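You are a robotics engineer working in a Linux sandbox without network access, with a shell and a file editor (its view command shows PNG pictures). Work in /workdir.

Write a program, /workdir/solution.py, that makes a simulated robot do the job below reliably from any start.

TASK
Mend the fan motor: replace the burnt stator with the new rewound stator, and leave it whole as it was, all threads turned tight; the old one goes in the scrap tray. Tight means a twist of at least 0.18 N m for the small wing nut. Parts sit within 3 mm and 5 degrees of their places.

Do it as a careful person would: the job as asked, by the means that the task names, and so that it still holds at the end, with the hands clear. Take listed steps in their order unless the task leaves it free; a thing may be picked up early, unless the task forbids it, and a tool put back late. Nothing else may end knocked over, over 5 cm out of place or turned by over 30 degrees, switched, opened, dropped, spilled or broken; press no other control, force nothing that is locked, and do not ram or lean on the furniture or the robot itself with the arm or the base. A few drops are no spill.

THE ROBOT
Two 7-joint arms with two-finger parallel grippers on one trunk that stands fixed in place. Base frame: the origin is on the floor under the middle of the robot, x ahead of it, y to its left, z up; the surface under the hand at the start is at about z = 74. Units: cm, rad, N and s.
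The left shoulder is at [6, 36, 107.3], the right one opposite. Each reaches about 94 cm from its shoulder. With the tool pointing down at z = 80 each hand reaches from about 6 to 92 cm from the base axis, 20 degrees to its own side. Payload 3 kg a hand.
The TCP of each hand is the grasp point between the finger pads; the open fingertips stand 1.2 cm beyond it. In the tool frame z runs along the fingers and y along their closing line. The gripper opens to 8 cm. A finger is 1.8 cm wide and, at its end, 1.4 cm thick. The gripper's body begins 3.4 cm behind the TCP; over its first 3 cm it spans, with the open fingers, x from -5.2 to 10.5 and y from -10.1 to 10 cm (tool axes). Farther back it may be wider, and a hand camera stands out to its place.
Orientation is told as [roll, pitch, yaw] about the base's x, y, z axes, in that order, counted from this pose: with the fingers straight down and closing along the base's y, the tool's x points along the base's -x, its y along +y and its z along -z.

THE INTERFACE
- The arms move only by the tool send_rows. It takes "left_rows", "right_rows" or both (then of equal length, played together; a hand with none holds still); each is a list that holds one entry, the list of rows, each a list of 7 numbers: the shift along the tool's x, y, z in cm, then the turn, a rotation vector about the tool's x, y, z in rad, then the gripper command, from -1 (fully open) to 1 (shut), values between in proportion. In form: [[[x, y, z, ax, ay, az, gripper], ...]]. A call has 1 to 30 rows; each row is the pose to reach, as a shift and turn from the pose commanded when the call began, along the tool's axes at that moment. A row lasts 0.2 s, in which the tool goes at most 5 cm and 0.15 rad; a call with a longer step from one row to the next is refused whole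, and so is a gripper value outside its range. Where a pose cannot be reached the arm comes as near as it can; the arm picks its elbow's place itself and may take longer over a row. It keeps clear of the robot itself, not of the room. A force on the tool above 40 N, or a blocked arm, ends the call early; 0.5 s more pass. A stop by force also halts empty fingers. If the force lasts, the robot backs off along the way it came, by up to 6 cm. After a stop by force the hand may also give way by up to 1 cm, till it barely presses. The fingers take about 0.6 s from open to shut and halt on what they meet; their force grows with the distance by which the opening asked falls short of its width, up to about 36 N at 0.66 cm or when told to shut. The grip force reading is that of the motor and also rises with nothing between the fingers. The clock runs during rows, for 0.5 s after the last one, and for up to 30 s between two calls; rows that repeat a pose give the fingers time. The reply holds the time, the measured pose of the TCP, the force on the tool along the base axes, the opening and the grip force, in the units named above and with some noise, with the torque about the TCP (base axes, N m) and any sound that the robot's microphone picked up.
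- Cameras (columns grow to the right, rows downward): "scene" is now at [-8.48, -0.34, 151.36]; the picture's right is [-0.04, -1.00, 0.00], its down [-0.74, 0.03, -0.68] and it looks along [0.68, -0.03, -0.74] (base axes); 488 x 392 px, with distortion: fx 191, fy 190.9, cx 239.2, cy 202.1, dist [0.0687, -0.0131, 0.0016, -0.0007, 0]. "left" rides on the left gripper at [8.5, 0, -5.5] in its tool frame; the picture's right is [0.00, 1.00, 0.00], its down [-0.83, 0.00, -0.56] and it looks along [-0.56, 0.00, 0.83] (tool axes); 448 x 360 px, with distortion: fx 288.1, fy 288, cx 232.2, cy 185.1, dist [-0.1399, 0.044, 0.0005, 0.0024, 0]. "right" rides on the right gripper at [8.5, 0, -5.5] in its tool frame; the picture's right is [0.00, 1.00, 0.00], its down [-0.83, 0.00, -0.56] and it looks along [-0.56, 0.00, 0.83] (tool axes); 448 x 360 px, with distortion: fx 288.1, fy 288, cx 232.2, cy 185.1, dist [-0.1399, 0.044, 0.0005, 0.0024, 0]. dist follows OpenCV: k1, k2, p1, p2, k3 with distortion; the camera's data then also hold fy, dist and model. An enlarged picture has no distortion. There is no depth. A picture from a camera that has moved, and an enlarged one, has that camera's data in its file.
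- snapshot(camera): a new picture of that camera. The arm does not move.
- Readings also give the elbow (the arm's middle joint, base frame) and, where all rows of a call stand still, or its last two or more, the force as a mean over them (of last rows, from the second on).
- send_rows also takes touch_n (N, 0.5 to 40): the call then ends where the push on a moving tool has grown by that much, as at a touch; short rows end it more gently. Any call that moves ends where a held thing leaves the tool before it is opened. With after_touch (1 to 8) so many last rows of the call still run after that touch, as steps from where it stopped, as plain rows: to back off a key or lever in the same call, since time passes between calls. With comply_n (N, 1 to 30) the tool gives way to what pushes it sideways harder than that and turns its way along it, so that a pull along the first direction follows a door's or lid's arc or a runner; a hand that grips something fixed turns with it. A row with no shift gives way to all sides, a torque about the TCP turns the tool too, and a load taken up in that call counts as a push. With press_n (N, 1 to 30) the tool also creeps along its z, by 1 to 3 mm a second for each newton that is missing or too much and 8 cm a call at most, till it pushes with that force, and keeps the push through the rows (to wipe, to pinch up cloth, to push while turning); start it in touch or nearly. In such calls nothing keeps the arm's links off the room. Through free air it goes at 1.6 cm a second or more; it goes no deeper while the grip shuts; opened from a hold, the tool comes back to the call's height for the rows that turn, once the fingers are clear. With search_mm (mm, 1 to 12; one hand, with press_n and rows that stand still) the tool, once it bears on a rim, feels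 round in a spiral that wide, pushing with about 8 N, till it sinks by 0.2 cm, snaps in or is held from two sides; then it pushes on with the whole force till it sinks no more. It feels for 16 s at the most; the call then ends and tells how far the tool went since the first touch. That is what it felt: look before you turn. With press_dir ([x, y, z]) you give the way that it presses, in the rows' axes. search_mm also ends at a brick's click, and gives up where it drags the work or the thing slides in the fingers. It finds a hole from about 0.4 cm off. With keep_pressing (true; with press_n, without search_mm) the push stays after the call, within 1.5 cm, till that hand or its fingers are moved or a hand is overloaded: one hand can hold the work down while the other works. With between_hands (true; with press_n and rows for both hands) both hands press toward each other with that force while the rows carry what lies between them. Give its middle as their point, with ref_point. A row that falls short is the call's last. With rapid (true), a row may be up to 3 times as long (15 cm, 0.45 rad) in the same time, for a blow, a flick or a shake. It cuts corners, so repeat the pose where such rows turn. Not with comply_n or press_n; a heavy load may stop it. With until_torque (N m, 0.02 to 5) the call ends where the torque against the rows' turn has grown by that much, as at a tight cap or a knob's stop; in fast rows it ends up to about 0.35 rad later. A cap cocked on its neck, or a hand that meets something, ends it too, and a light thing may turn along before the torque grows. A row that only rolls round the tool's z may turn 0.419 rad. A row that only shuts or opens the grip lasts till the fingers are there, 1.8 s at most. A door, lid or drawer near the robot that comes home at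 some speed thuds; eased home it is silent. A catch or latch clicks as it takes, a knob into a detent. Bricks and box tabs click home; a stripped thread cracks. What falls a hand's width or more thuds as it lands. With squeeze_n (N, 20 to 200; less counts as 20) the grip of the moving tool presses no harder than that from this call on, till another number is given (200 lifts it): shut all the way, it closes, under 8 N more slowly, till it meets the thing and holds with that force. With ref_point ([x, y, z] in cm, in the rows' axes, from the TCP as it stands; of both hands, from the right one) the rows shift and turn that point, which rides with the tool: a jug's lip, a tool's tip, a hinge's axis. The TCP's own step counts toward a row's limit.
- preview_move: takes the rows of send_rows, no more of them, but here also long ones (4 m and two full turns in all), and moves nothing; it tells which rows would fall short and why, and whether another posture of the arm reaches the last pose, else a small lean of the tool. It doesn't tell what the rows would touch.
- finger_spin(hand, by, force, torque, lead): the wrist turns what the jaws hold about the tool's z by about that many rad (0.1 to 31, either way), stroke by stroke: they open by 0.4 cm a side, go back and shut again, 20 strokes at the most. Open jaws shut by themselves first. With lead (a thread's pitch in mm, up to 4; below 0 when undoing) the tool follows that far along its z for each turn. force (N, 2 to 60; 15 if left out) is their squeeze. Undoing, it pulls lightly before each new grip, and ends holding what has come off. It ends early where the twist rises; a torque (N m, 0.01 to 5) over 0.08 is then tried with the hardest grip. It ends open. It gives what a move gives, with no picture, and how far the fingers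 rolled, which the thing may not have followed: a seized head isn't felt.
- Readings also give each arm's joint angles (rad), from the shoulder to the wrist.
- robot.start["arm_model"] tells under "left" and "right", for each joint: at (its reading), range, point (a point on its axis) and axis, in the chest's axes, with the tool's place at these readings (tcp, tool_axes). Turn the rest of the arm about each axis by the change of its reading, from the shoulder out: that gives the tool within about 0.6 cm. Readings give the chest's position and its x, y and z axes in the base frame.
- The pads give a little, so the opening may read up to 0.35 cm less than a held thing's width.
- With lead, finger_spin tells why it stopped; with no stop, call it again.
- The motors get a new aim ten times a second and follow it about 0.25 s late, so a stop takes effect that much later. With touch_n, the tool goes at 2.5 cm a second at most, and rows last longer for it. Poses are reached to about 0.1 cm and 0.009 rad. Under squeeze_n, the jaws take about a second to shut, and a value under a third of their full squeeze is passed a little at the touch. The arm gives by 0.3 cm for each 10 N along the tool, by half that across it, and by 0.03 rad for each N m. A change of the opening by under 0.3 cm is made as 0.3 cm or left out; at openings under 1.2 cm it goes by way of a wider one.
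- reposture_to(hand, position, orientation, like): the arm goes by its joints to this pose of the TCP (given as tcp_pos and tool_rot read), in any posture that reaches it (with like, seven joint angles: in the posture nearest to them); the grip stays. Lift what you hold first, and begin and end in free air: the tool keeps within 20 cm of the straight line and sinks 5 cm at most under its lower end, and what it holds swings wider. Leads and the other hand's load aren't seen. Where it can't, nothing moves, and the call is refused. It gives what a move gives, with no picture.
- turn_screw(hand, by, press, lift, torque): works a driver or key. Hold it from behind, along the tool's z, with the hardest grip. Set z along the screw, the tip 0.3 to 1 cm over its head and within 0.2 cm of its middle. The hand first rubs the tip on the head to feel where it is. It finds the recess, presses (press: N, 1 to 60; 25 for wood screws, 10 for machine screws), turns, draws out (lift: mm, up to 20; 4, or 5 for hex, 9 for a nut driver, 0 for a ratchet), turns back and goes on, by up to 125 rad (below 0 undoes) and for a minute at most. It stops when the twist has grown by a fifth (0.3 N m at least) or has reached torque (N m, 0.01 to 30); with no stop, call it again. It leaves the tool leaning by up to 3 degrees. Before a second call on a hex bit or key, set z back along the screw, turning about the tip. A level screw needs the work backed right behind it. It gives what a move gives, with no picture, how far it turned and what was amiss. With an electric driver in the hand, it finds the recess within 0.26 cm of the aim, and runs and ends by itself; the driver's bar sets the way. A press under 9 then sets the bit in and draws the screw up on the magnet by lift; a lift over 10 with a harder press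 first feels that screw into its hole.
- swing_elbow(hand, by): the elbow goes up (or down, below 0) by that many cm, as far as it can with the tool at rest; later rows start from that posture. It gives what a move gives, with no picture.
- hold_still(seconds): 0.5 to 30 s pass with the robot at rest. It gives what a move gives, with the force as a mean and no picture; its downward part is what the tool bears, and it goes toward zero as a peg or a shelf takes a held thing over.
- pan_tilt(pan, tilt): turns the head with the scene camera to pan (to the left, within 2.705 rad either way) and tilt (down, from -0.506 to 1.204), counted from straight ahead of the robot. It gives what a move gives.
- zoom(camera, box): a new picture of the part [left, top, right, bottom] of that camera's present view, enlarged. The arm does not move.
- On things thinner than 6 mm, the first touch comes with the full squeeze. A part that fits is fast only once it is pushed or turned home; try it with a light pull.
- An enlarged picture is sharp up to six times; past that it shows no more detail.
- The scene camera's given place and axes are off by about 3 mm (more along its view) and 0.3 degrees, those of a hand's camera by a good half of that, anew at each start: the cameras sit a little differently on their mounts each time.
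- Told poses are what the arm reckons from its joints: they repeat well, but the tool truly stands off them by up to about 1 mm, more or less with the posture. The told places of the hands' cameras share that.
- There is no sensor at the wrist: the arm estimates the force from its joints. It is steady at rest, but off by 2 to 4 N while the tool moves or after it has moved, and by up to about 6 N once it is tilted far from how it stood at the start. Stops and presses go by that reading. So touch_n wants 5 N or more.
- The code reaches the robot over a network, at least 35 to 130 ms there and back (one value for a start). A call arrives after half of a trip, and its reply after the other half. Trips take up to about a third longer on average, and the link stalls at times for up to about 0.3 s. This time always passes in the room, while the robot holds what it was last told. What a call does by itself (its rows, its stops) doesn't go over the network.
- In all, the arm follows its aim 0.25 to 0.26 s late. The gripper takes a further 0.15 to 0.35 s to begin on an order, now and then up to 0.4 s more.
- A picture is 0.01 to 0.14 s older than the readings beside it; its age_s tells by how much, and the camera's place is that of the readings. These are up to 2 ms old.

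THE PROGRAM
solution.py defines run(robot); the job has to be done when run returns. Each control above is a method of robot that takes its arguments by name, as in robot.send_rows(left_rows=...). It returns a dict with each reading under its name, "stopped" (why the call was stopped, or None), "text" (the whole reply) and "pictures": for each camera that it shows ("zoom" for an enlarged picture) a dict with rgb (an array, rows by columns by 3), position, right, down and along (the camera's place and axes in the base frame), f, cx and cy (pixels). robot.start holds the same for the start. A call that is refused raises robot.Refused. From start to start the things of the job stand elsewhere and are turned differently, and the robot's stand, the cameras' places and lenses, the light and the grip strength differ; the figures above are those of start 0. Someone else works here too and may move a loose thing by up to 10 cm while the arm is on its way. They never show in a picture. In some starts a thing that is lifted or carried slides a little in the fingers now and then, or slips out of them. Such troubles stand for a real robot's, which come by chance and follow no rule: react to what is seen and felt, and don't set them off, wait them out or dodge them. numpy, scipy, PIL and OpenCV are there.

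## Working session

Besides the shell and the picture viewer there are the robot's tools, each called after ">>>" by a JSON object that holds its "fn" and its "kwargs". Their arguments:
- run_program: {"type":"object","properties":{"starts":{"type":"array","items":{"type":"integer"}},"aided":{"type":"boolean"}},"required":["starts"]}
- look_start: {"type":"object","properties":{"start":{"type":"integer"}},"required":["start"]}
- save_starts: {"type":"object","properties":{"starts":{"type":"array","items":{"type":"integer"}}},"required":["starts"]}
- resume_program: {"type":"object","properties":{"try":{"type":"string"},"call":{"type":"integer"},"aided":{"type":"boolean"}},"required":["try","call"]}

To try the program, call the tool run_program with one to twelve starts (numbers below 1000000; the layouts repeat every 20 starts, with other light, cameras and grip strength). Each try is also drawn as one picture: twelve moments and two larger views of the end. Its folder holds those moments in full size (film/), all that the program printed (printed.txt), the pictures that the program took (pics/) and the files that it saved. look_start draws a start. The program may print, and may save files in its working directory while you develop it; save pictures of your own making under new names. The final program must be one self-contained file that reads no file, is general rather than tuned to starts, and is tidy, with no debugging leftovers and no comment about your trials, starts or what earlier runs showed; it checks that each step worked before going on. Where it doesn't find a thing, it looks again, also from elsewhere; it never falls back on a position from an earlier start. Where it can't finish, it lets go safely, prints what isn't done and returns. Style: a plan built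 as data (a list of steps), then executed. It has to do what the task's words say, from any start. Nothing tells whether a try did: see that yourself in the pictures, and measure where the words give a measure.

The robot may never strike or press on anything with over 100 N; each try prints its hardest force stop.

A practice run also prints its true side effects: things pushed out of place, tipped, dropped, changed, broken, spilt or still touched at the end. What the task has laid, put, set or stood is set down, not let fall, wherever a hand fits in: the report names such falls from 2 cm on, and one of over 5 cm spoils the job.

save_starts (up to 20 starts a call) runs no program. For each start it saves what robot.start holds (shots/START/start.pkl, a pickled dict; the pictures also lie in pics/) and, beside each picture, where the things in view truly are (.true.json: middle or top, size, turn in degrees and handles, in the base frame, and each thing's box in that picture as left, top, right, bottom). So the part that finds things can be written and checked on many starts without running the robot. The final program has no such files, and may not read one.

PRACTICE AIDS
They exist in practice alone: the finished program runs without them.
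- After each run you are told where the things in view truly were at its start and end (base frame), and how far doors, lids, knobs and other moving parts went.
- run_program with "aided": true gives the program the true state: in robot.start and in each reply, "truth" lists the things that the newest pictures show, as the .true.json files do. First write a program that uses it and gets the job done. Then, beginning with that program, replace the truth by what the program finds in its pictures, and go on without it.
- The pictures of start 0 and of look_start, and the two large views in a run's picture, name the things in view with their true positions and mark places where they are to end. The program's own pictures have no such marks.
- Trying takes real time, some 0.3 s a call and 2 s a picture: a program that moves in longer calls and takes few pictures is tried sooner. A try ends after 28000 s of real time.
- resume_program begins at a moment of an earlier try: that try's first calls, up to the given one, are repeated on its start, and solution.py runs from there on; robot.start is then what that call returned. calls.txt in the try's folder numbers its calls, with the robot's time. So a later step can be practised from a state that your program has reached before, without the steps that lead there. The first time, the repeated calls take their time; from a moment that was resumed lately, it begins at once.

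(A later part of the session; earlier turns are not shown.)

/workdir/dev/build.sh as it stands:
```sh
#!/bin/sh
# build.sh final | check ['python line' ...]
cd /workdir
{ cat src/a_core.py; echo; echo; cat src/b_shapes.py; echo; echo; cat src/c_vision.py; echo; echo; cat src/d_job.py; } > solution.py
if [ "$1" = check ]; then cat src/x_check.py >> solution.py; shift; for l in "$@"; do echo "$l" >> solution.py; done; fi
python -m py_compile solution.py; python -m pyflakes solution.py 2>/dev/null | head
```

```bash
cd /workdir; cat src/c_vision.py
```

```text
# ---------------------------------------------------------------- outlines

def circle(radius, height, side=0, at=(0, 0), count=48):
    """Samples of an edge: point, direction, and the brighter side (1 the left or inner, -1 the other, 0 either)."""
    turns = np.arange(count) * 2 * np.pi / count
    return np.array([(*(vec(*at, height) + radius * toward(a)), *toward(a + np.pi / 2), side) for a in turns])


def lines(corners, spacing, side=0):
    samples = []
    for a, b in zip(np.array(corners, float), np.array(corners[1:], float)):
        count = max(round(norm(b - a) / spacing), 1)
        samples += [(*(a + (b - a) * (k + 0.5) / count), *((b - a) / norm(b - a)), side) for k in range(count)]
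    return np.array(samples)


def turned(edges, angle):
    turn = spin(up(angle)).T
    return np.hstack([edges[:, :3] @ turn, edges[:, 3:6] @ turn, edges[:, 6:]])


class Outline:
    """What a thing shows: fixed edges, the flanks of rods, and solids that hide what lies behind them.

    Rods and solids are upright cylinders (x, y, radius, bottom, top). Detail is in pixels per cm.
    The outline repeats after a turn by the period; a fit counts from the least score on.
    A long thing has two ends, which are outlines of their own, and shows other, ragged edges when it has fallen over.
    """

    def __init__(self, detail, least, edges, solids=(), rods=(), period=0.0, ends=(), fallen=()):
        self.detail, self.least, self.rods, self.period, self.ends = detail, least, rods, period, ends
        self.edges, self.fallen = np.vstack(edges), fallen
        self.solids = np.array([*solids, *rods], float).reshape(-1, 5)
        self.middle = self.edges[:, :3].mean(0)
        self.extent = norm(self.edges[:, :3] - self.middle).max()
        self.small = self.extent < 4.5
        rims = [circle(radius, z, at=(x, y), count=16) for x, y, radius, low, high in self.solids for z in (*np.arange(low, high, 1.0), high)]
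        self.points = np.vstack([np.zeros((1, 7)), self.edges, *rims])[:, :3]
        x, y, radius, bottom, top = self.solids.T
        self.bulk = np.average([x, y, (bottom + top) / 2], 1, radius ** 2 * (top - bottom)) if len(x) else self.middle

    def edges_at(self, pose):
        return np.vstack(self.fallen) if self.fallen and pose.tilt > 75 * DEG else self.edges

    def allowance(self, pose):
        """What is added to the score for ragged edges."""
        return np.interp(abs(pose.tilt / DEG - vec(*FALLEN)).min(), (2, 9), (0.1, 0)) if self.fallen else 0.0

    def seen_from(self, eye, pose):
        """The edges in the thing's own frame, with the flanks that its rods turn to the eye."""
        edges, eye = [self.edges_at(pose)], pose.inv() @ eye
        for x, y, radius, bottom, top in self.rods:
            sight = level(eye - vec(x, y, 0))
            for way in (-1, 1) if norm(sight) > 1.5 * radius else ():
                foot = vec(x, y, 0) + radius * toward(np.arctan2(sight[1], sight[0]) + way * np.arccos(radius / norm(sight)))
                edges.append(lines([foot + up(bottom), foot + up(top)], (top - bottom) / 14))
        return np.vstack(edges)


def hidden(points, eye, solids):
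    """Which of the points lie behind one of the solids."""
    ray, start = (eye - points)[:, None], points[:, None, :2] - solids[:, :2]
    rise = np.where(abs(ray[..., 2]) < 1e-6, 1e-6, ray[..., 2])
    ends = np.clip([(solids[:, k] + skin - points[:, 2:]) / rise for k, skin in ((3, 0.03), (4, -0.03))], 0, 1)
    low, high = ends.min(0), ends.max(0)
    nearest = np.clip(-(start * ray[..., :2]).sum(-1) / ((ray[..., :2] ** 2).sum(-1) + 1e-9), low, high)
    return ((high > low) & (norm(start + nearest[..., None] * ray[..., :2]) < solids[:, 2] - 0.025)).any(1)


def screened(points, eye, screens, margin=0.0):
    """Which of the points lie behind one of the screens (a pose and its solids), grown by the margin."""
    behind = np.zeros(len(points), bool)
    for pose, solids in screens:
        behind[~behind] = hidden(pose.inv() @ points[~behind], pose.inv() @ eye, solids + vec(0, 0, 1, -1, 1) * margin)
    return behind


def finger_solids(width):
    parts = [(-0.3, 0.72, 0.72, -1, 1.1), (0.3, 0.72, 0.72, -1, 1.1), (0, 1.3, 1.1, -2.2, -0.6), (0, 2.0, 1.3, -5, -2)]
    return np.array([(x, way * (y + width / 2), *rest) for x, y, *rest in parts for way in (-1, 1)])


WING = [(0.7, 0.19), (1.01, 0.29), (1.66, 0.94), (1.675, 1.46), (1.525, 1.71), (1.05, 1.725), (0.54, 0.86)]
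LUG = [(7.05, 1.16), (8.4, 0.9), (8.9, 0.39)]
PAD = [(0.9, 4.91, 0.7), (0.9, 4.91, -0.55), (0.9, 4.79, -0.55), (0.9, 3.88, -1.49)]
STUDS = [(*(STUD_RADIUS * toward(angle))[:2], 0.29, 5.4, STUD_TOP - 0.15) for angle in STUD_ANGLES]
RIM = [(7.99 * x - 0.9 * dx, 8.46 * y - 0.9 * dy, 2.6) for x, y, dx, dy in
       ((1, -1, 0, -1), (1, 1, 0, 1), (1, 1, 1, 0), (-1, 1, -1, 0), (-1, 1, 0, 1), (-1, -1, 0, -1), (-1, -1, -1, 0), (1, -1, 1, 0))]
SHAFT_END = [circle(0.481, 11.68, -1, count=32), circle(0.747, 11.55, count=32)]
HOLES = [circle(0.35, 2.85, -1, 1.927 * toward(angle * DEG)[:2], 14) for angle in range(30, 360, 60)]
STATOR_RIM = [circle(5.2, 1.5), circle(5.2, 2.85), circle(0.747, 11.55, count=16)]
EAR = np.vstack([lines([(x, y, 3.2) for x, y in LUG + [(x, -y) for x, y in LUG[::-1]]], 0.25), circle(0.375, 3.2, 0, (STUD_RADIUS, 0), 12)])

OUTLINES = {
    'housing': Outline(7, 0.45, [circle(8.98, 5.2, count=64), circle(5.36, 5.8, -1, count=64),
                                 *[circle(0.19, 9.74, 0, stud[:2], 8) for stud in STUDS]],
                       [(0, 0, 8.9, 1, 5.15)], STUDS, 120 * DEG),
    'stator': Outline(8, 0.55, SHAFT_END + HOLES, [(0, 0, 5.1, 1.5, 2.8), (0, 0, 0.9, 2.8, 4.2)], [(0, 0, 0.746, 4.3, 11.53)], 60 * DEG,
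                      (Outline(8, 0, SHAFT_END), Outline(8, 0, HOLES, period=60 * DEG)), STATOR_RIM),
    'shaft': Outline(20, 0.4, [circle(0.481, 11.68, -1), circle(0.747, 11.55)]),
    'bearing': Outline(18, 0.42, [circle(1.507, 0.79, -1), circle(1.066, 0.83, 1), circle(0.818, 0.67, count=24), circle(1.752, 0.92)],
                       [(0, 0, 1.7, 0, 0.65)]),
    'ring': Outline(18, 0.5, [circle(1.494, 0.68, count=64), circle(0.777, 0.7)], [(0, 0, 1.48, 0, 0.65)]),
    'cover': Outline(8, 0.42, [circle(4.605, 3.04, 1, count=64), circle(5.19, 3.035, -1, count=64), circle(7.1, 2.53),
                               circle(0.835, 4.93, -1, count=24), *[turned(EAR, angle) for angle in STUD_ANGLES]],
                     [(0, 0, 7.0, 0, 2.4), (0, 0, 2.25, 2.4, 4.85), *[(*stud[:2], 0.85, 2.7, 3.1) for stud in STUDS]], period=120 * DEG),
    'capacitor': Outline(14, 0.46, [*[circle(1.21, z, count=32) for z in (0.04, 1.59)], *[circle(0.79, z, count=20) for z in (0.04, 1.59)],
                                    circle(1.355, 1.48, 1, (CAN, 0)), circle(1.31, 5.14, 0, (CAN, 0)), circle(1.36, 0.03, 0, (CAN, 0), 32)],
                         [(1.45, 0, 0.55, 0.1, 1.45)], [(0, 0, 1.21, 0.05, 1.58), (CAN, 0, 1.352, 0.05, 5.1)], 360 * DEG),
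    'nut': Outline(22, 0.38, [circle(0.648, 0.755, count=32), circle(0.685, 0.015, count=24), *[circle(0.341, z, count=20) for z in (0.015, 0.755)],
                              *[lines([(way * x, y, z) for x, z in WING], 0.12) for way in (-1, 1) for y in (-0.143, 0.143)]],
                   [(0, 0, 0.66, 0.05, 0.72), *[(way * x, 0, 0.14, np.interp(x, (0.7, 1, 1.6), (0.25, 0.35, 1.0)), min(1.7 * x - 0.2, 1.67))
                                                for way in (-1, 1) for x in np.arange(0.7, 1.6, 0.11)]], period=180 * DEG),
    'stud': Outline(30, 0.38, [circle(0.199, 1.29, count=24), circle(0.397, 0, -1, count=24)], rods=[(0, 0, 0.299, 0.05, 1.15)]),
    'tray': Outline(4, 0.65, [lines(RIM + RIM[:1], 0.5)], period=180 * DEG),
    'leaflet': Outline(2, 0.6, [lines([(0, -21, 0), (0, 21, 0), (13.5, 21, 26.5), (13.5, -21, 26.5), (0, -21, 0)], 0.8, -1)], period=360 * DEG),
    'fingers': Outline(20, 0.6, [lines([(x, way * y, z) for x, y, z in PAD], 0.06, way) for way in (-1, 1)]),
}


# ---------------------------------------------------------------- pictures

NEAREST = 3.0


def camera_pose(picture):
    return Pose(picture['position'], np.array([picture['right'], picture['down'], picture['along']]).T)


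class View:
    """A picture without distortion, with its camera and with the solids that may stand in the way."""

    def __init__(self, picture, screens=()):
        self.pose = camera_pose(picture)
        self.f, self.centre = picture['f'], vec(picture['cx'], picture['cy'])
        self.rgb = cv2.GaussianBlur(picture['rgb'].astype(np.float32), (0, 0), 0.8)
        self.size, self.screens = vec(*self.rgb.shape[1::-1]), screens

    def project(self, points):
        local = self.pose.inv() @ points
        return self.centre + self.f * local[..., :2] / np.maximum(local[..., 2:], 0.1)

    def ground(self, pixels, height):
        """The points at that height which these pixels show."""
        rays = np.insert((pixels - self.centre) / self.f, 2, 1.0, axis=-1) @ self.pose.R.T
        return self.pose.p + rays * (height - self.pose.p[2]) / np.minimum(rays[..., 2:], -0.01)

    def shows(self, point):
        return (abs(self.project(point) - self.size / 2) < self.size / 2).all()

    def scale(self, point):
        return self.f / max((self.pose.inv() @ point)[2], NEAREST)

    def edges(self, outline, pose):
        """The outline's visible samples: their points, pixels, normals in the picture, and brighter sides."""
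        edges = outline.seen_from(self.pose.p, pose)
        points = pose @ edges[:, :3]
        pixels = self.project(points)
        along = self.project(points + 0.01 * edges[:, 3:6] @ pose.R.T) - pixels
        seen = (pixels > 3).all(1) & (pixels < self.size - 4).all(1)
        seen[seen] = ~screened(points[seen], self.pose.p, [(pose, outline.solids), *self.screens])
        normals = along[:, ::-1] * (1, -1) / (norm(along)[:, None] + 1e-9)
        return points[seen], pixels[seen], normals[seen], edges[seen, 6]

    def share_seen(self, outline, pose):
        """How much of the side that the thing turns to the camera is in the picture and not behind something."""
        points = outline.seen_from(self.pose.p, pose)[:, :3]
        return len(self.edges(outline, pose)[0]) / max((~hidden(points, pose.inv() @ self.pose.p, outline.solids)).sum(), 1)

    def edge_offsets(self, pixels, normals, sides, reach):
        """How far along each normal the likeliest edge lies, and how clear it is."""
        steps = np.arange(-2 * np.ceil(reach) - 2, 2 * np.ceil(reach) + 3) / 2
        profile = 0
        for aside in (-1.5, 0, 1.5):
            track = (pixels + aside * normals[:, ::-1] * (-1, 1))[:, None] + steps[:, None] * normals[:, None]
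            profile = profile + cv2.remap(self.rgb, track.astype(np.float32), None, cv2.INTER_LINEAR, borderMode=cv2.BORDER_REPLICATE)
        slope = (profile[:, 2:] - profile[:, :-2]) / (profile.mean((1, 2), keepdims=True) + 45)
        slope = np.sqrt((slope ** 2).mean(2)) * (slope.mean(2) * sides[:, None] >= 0)
        before, middle, after, steps = slope[:, :-2], slope[:, 1:-1], slope[:, 2:], steps[2:-2]
        clear = (middle >= np.maximum(before, after)) * middle / (middle + 0.03)
        peak = np.arange(len(pixels)), np.argmax(clear * np.exp(-0.5 * (steps / reach) ** 2), 1)
        rest = (after - before)[peak] / np.maximum((2 * middle - before - after)[peak], 1e-6)
        return steps[peak[1]] + np.clip(rest, -1, 1) / 4, clear[peak]


class Matcher:
    """Rates poses of an outline by how well its edges run along those of a scaled-down view."""

    def __init__(self, view, outline, point, reach, coarse=1.0):
        self.view, self.outline = view, outline
        self.zoom = min(outline.detail / coarse / view.scale(point), 1.0)
        self.step = 2.5 / (self.zoom * view.scale(point) * outline.extent)
        self.reach = int(reach * view.scale(point) * self.zoom) + 2
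        small = np.log(cv2.resize(view.rgb, None, fx=self.zoom, fy=self.zoom, interpolation=cv2.INTER_AREA) + 12)
        dx, dy = (cv2.Sobel(small, -1, *order) / 8 for order in ((1, 0), (0, 1)))
        power = (dx ** 2 + dy ** 2).mean(2) + 0.02 ** 2
        field = [dx.mean(2) / np.sqrt(power), dy.mean(2) / np.sqrt(power), (dx ** 2 - dy ** 2).mean(2) / power, 2 * (dx * dy).mean(2) / power]
        self.field = np.pad(np.stack(field, -1), [(self.reach + 1,) * 2] * 2 + [(0, 0)])

    def samples(self, pose):
        """The outline's visible samples: their points, normals in the picture, cells of the field, and weights on it."""
        points, pixels, normals, sides = self.view.edges(self.outline, pose)
        (x, y), half = normals.T, 1 - abs(sides) / 2
        weights = np.stack([sides * x / 2, sides * y / 2, half * (x * x - y * y), half * 2 * x * y], 1).astype(np.float32)
        return points, normals, np.round((pixels + 0.5) * self.zoom - 0.5).astype(int).T + self.reach + 1, weights

    def weakest(self, pose):
        """The score of the edges that run the way which fits worst. A chance line in the picture earns little of it."""
        _, normals, (u, v), weights = self.samples(pose)
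        shares = (normals @ toward(np.pi / 12 * np.arange(12))[:2]) ** 2
        return ((weights * self.field[v, u]).sum(1) @ shares / (shares.sum(0) + 7.5)).min()

    def slide(self, pose, reach=None):
        """The best score within reach (in pixels) of the pose, and the pose shifted level to where it is found."""
        reach = self.reach if reach is None else min(reach, self.reach)
        points, _, (u, v), weights = self.samples(pose)
        if len(points) < 20:
            return 0.0, pose
        windows = np.lib.stride_tricks.sliding_window_view(self.field, (2 * reach + 1,) * 2, (0, 1))
        scores = np.tensordot(weights, windows[v - reach, u - reach], 2) / (len(points) + 15)
        shift = vec(*np.unravel_index(scores.argmax(), scores.shape)[::-1]) - reach
        middle = points.mean(0)
        return float(scores.max()), pose.moved(self.view.ground(self.view.project(middle) + shift / self.zoom, middle[2]) - middle)


COARSE = 1.6


def nudged(pose, change, pivot):
    turn = spin(change[3:])
    return Pose(pivot + change[:3] + turn @ (pose.p - pivot), turn @ pose.R)


def steps_over(limit, step):
    return np.arange(-(limit // step), limit // step + 1) * step


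def variants(matcher, pose, height=0.0, tilt=0.0, yaw=0.0):
    """Poses that show in the same part of the view, and differ from this one by up to that much."""
    outline, eye, step = matcher.outline, matcher.view.pose.p, matcher.step
    pivot, slender = pose @ outline.middle, max(np.ptp(outline.edges[:, 2]) / outline.extent, 1)
    tilts = steps_over(tilt, 2 * step / slender)
    return [nudged(pose, vec(*(eye - pivot) * share, *(vec(x, y, 0) + turn * pose.R[:, 2])), pivot)
            for share in steps_over(height / abs(eye - pivot)[2], 0.8 * step)
            for turn in steps_over(min(yaw, outline.period / 2), step) for x in tilts for y in tilts]


def leaders(fits, outline, count):
    """The best of the scored poses, without those that lie close to a better one."""
    poses = []
    for _, pose in sorted(fits, key=first, reverse=True):
        if len(poses) < count and all(norm(pose @ outline.points - other @ outline.points).mean() > 4 / outline.detail for other in poses):
            poses.append(pose)
    return poses


def rough_fit(matcher, pose, spread, step):
    """Betters a pose that was found with coarser steps, in tilt, in yaw and in height."""
    for limits in ((0, spread.tilt, 0), (0, 0, min(spread.yaw, step + spread.tilt / 2)), (spread.height / 2, 0, 0)):
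        _, pose = max((matcher.slide(variant, 6) for variant in variants(matcher, pose, *limits)), key=first)
    return pose


def fine_fit(view, outline, pose, guess, spread):
    """Draws the outline onto the nearest edges of the view, held to the guess as far as the spread says."""
    doubt = vec(spread.aside, spread.aside, spread.height, spread.tilt, spread.tilt, max(spread.yaw, 0.01)) / 2
    for share in (2.5, 1.8, 1.2, 0.8, 0.6, 0.6):
        pivot = pose @ outline.middle
        points, pixels, normals, sides = view.edges(outline, pose)
        if len(points) < 20:
            break
        reach = max(share * view.scale(pivot) / outline.detail, 1.5)
        offsets, clear = view.edge_offsets(pixels, normals, sides, reach)
        pull = np.insert(normals, 2, -(normals * (pixels - view.centre)).sum(1) / view.f, axis=1) @ view.pose.R.T
        pull *= view.f / (view.pose.inv() @ points)[:, 2:]
        slopes = np.hstack([pull, np.cross(points - pivot, pull)])
        weight = clear * 25 / len(points) / max(0.012 * view.scale(pivot), 0.4) ** 2
        away, change = vec(*(pivot - guess @ outline.middle), *rotvec(pose.R @ guess.R.T)), np.zeros(6)
        for _ in range(5):
            trust = weight / (1 + ((offsets - slopes @ change) * 3 / reach) ** 2)
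            change = np.linalg.solve(slopes.T * trust @ slopes + np.diag(doubt ** -2), slopes.T * trust @ offsets - away / doubt ** 2)
        pose = nudged(pose, change, pivot)
    return pose


def swung(view, pose, fixed, loose):
    """The pose, swung about one end of the thing till the other end lies where it is best seen."""
    pivot, old = pose @ fixed.middle, pose.R @ (loose.middle - fixed.middle)
    matcher = Matcher(view, loose, pivot + old, 0.6 * norm(old))
    _, found = max((matcher.slide(variant) for variant in variants(matcher, pose, 1.5, 0, np.pi)), key=first)
    sight = view.pose.p + np.linspace(0.5, 1.5, 400)[:, None] * (found @ loose.middle - view.pose.p) - pivot
    new = sight[np.argmin(abs(norm(sight) - norm(old)) + 0.05 * norm(sight - old))]
    return Pose(pivot, Rotation.align_vectors([new], [old])[0].as_matrix() @ found.R) @ Pose(-fixed.middle)


def locate(view, outline, guess, spread):
    """The pose near the guess that fits the view best, and its score between 0 and 1."""
    if (view.pose.inv() @ guess @ outline.middle)[2] < NEAREST:
        return 0.0, guess
    coarse, fine = (Matcher(view, outline, guess @ outline.middle, spread.aside, k) for k in (COARSE, 1))
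    fits = [coarse.slide(pose) for pose in variants(coarse, guess, spread.height, 0, spread.yaw)]
    poses = [rough_fit(fine, pose, spread, coarse.step) for pose in leaders(fits, outline, 4)]
    best = max((fine.slide(fine_fit(view, outline, pose, guess, spread), 0) for pose in [guess, *poses]), key=first)
    for ends in (outline.ends, outline.ends[::-1], outline.ends):
        if ends and best[0] < outline.least + 0.17:
            pose = swung(view, best[1], *ends)
            best = max(best, fine.slide(fine_fit(view, outline, pose, pose, Spread(2.5, 2.5, 10, 10)), 0), key=first)
    return best[0] + outline.allowance(best[1]), best[1]


def scan(view, outline, point, reach, tilts):
    """The best fit of a thing that rests on the point's level, at one of the tilts and in any yaw."""
    matcher, fine, starts, fits = Matcher(view, outline, point, reach, COARSE), Matcher(view, outline, point, 0), [], []
    for tilt in tilts:
        turns = [spin(up(yaw)) @ spin((tilt * DEG, 0, 0)) for yaw in np.arange(0, 2 * np.pi if tilt else outline.period + 1e-3, matcher.step)]
        height = point[2] - (outline.points @ turns[0][2]).min() + turns[0][2] @ outline.bulk
        middle = view.ground(view.project(point), height)
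        starts += leaders([matcher.slide(Pose(middle - turn @ outline.bulk, turn)) for turn in turns], outline, 3)
    for start in starts:
        yaw = 60 if not outline.small and 0.1 < start.tilt < 1 else 6
        near = Spread(0.1 * outline.extent, min(0.1 * outline.extent, 0.5), 14 if outline.extent < 9 else 1, yaw)
        score, pose = locate(view, outline, start, near)
        if outline.small:
            score = (score + fine.weakest(pose)) / 2
        unlikely = 0.06 * (pose.tilt > 150 * DEG)
        fits.append((score * min(view.share_seen(outline, pose) / 0.8, 1) - unlikely, pose))
    return max(fits, key=first)


def levelled(kind, pose, limit=6 * DEG):
    """Takes out a tilt that is too small to be told from such a thing's outline."""
    if kind in ('stator', 'cover') or pose.tilt > limit:
        return pose
    middle = OUTLINES[kind].middle
    return upright(pose @ middle, pose.yaw) @ Pose(-middle)


GRID = 0.4
AREA = np.stack(np.meshgrid(np.arange(10, 110, GRID), np.arange(-75, 75, GRID), [0], indexing='ij'), -1)[:, :, 0]


def bare_mat(view, cells):
    """Which cells of a level grid are in the picture, and which of them show the mat's green."""
    pixels = view.project(cells)
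    shown = ((pixels > 1) & (pixels < view.size - 2)).all(-1)
    blur = norm(cells[0, 1] - cells[0, 0]) / 3 * view.scale(view.ground(view.size / 2, cells[0, 0, 2]))
    colours = np.log(cv2.remap(cv2.GaussianBlur(view.rgb, (0, 0), blur), pixels.astype(np.float32), None, cv2.INTER_LINEAR) + 12)
    green = colours[..., 1] - colours[..., 0]
    return shown, shown & (green > 0.55 * np.percentile(green[shown | ~shown.any()], 85))


def at_cells(grid, points):
    """The values of a grid over AREA at these points."""
    cells = np.clip(np.round((points - AREA[0, 0])[..., :2] / GRID).astype(int), 0, np.array(grid.shape) - 1)
    return grid[cells[..., 0], cells[..., 1]]


def stands_out(view, outline, pose, table, room):
    """From 0 to 1, how well the mat shows round the thing, where nothing known hides it, and not through it."""
    middle = view.ground(view.project(pose @ outline.bulk), table)
    steps = np.linspace(-2, 2, 60) * outline.extent * view.scale(pose.p) / view.scale(middle)
    cells = middle + np.stack(np.meshgrid(steps, steps, [0]), -1)[:, :, 0]
    shown, mat = bare_mat(view, cells)
    shown &= at_cells(room, cells) > 0.5
    shown[shown] = ~screened(cells[shown], view.pose.p, view.screens, 0.5)
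    mat = mat[shown]
    within, near, far = (screened(cells[shown], view.pose.p, [(pose, outline.solids)], by) for by in (0, 0.25, 0.8))
    return min(2.5 * np.r_[~mat[within], [1] * 5].mean(), np.r_[mat[far & ~near], [1] * 20].mean())


def depth_within(mask):
    return cv2.distanceTransform(np.pad(mask, 1).astype(np.uint8), cv2.DIST_L2, 5)[1:-1, 1:-1] * GRID


def bench_of(mat):
    """For each cell, how far it lies within the outline of the mat."""
    wide = cv2.morphologyEx(mat.astype(np.uint8), cv2.MORPH_OPEN, np.ones((15, 15)))
    contours = cv2.findContours(wide, cv2.RETR_EXTERNAL, cv2.CHAIN_APPROX_SIMPLE)[0]
    if not contours:
        raise Trouble('the bench is not seen')
    return depth_within(cv2.fillConvexPoly(0 * wide, cv2.convexHull(max(contours, key=cv2.contourArea)), 1))


def blobs(mask, thickness, spacing):
    """Points that cover the parts of the mask which are that thick, the thickest first."""
    depth, points = depth_within(mask), []
    while depth.max() >= thickness / 2:
        points.append(AREA[np.unravel_index(depth.argmax(), depth.shape)])
        depth[norm(AREA - points[-1]) < spacing + depth.max() / 2] = 0
    return points


class Camera:
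    def __init__(self, link, name, arm=None):
        self.link, self.name, self.arm = link, name, arm
        self.lens = link.robot.start['pictures'][name]
        pose = camera_pose(self.lens)
        self.mount = self.carrier.inv() @ pose
        self.offset = pose.R.T @ (pose.p - self.carrier.p)

    @property
    def carrier(self):
        return self.arm.pose if self.arm else Pose()

    def look(self, points, others=()):
        """An enlarged picture that just holds the points."""
        lens = self.lens
        size, focal = vec(*lens['rgb'].shape[1::-1]), vec(lens['f'], lens.get('fy', lens['f']))
        local = (self.carrier @ self.mount).inv() @ points
        rays = np.clip(local[:, :2] / np.maximum(local[:, 2:], 0.5), -0.65 * size / focal, 0.65 * size / focal)
        bent = cv2.projectPoints(np.insert(rays, 2, 1, axis=1), np.zeros(3), np.zeros(3), np.eye(3), vec(*lens.get('dist', [0] * 5)))[0]
        pixels = np.clip(bent[:, 0] * focal + (lens['cx'], lens['cy']), 0, size)
        half = size / 2 * np.clip((np.ptp(pixels, axis=0) / size).max(), 1 / 6, 1)
        middle = np.clip((pixels.min(0) + pixels.max(0)) / 2, half, size - half)
        box = [float(x) for x in (*(middle - half), *(middle + half))]
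        screens = [(thing.pose, OUTLINES[thing.kind].solids) for thing in others if thing.kind in OUTLINES]
        if self.arm:
            screens.append((self.arm.pose, finger_solids(self.arm.width)))
        view = View(self.link.call('zoom', camera=self.name, box=box)['pictures']['zoom'], screens)
        view.pose.p = self.carrier.p + view.pose.R @ self.offset
        return view

    def frame(self, outline, pose, spread, others):
        corners = box_points((-1, -1, -1), (1, 1, 1), 9) * (vec(spread.aside, spread.aside, spread.height) * 0.7 + 0.2)
        return self.look(np.vstack([pose @ outline.edges_at(pose)[::3, :3] + corner for corner in corners]), others)

    def calibrate(self):
        """Learns where the camera truly sits, from the look of its own open fingers."""
        outline, spread = OUTLINES['fingers'], Spread(0.7, 0.7, 0.01, 0)
        view = self.frame(outline, self.arm.pose, spread, ())
        view.screens = ()
        score, pose = locate(view, outline, self.arm.pose, spread)
        if score < outline.least:
            raise Trouble(f'the {self.name} camera does not see its fingers')
        self.offset = view.pose.R.T @ (view.pose.p - pose.p)

    def fit(self, kind, guess, spread, others):
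        """The score and the pose of such a thing near the guess."""
        outline = OUTLINES[kind]
        view = self.frame(outline, guess, spread, others)
        if kind == 'stator':
            spread = Spread(spread.aside, spread.height, spread.tilt / DEG, 30)
        score, pose = locate(view, outline, guess, spread)
        if kind == 'stator':
            pose = pose @ upright(up(0), -(guess.inv() @ pose).yaw)
        return score, levelled(kind, pose)

    def measure(self, kind, guess, spread, others):
        """The pose of such a thing near the guess, or None."""
        score, pose = self.fit(kind, guess, spread, others)
        return pose if score > OUTLINES[kind].least else None

    def spot(self, kind, point, reach, rests, table, room, others):
        """The score and the pose of such a thing that rests near the point, at one of these tilts."""
        outline = OUTLINES[kind]
        span = outline.extent + reach
        view = self.look(point + box_points((-span, -span, 0), (span, span, outline.points[:, 2].max()), 99), others)
        score, pose = scan(view, outline, point, reach, rests)
        if outline.small:
            score -= np.interp(stands_out(view, outline, pose, table, room), (0.55, 0.8), (0.15, 0))
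        return score, levelled(kind, pose)
```

```bash
cd /workdir; dev/build.sh final; wc -l solution.py; awk 'length>150' solution.py | wc -l; cp solution.py /tmp/final_062.py; rm -rf /tmp/src_062; cp -r src /tmp/src_062
```

```text
1954 solution.py
0
```

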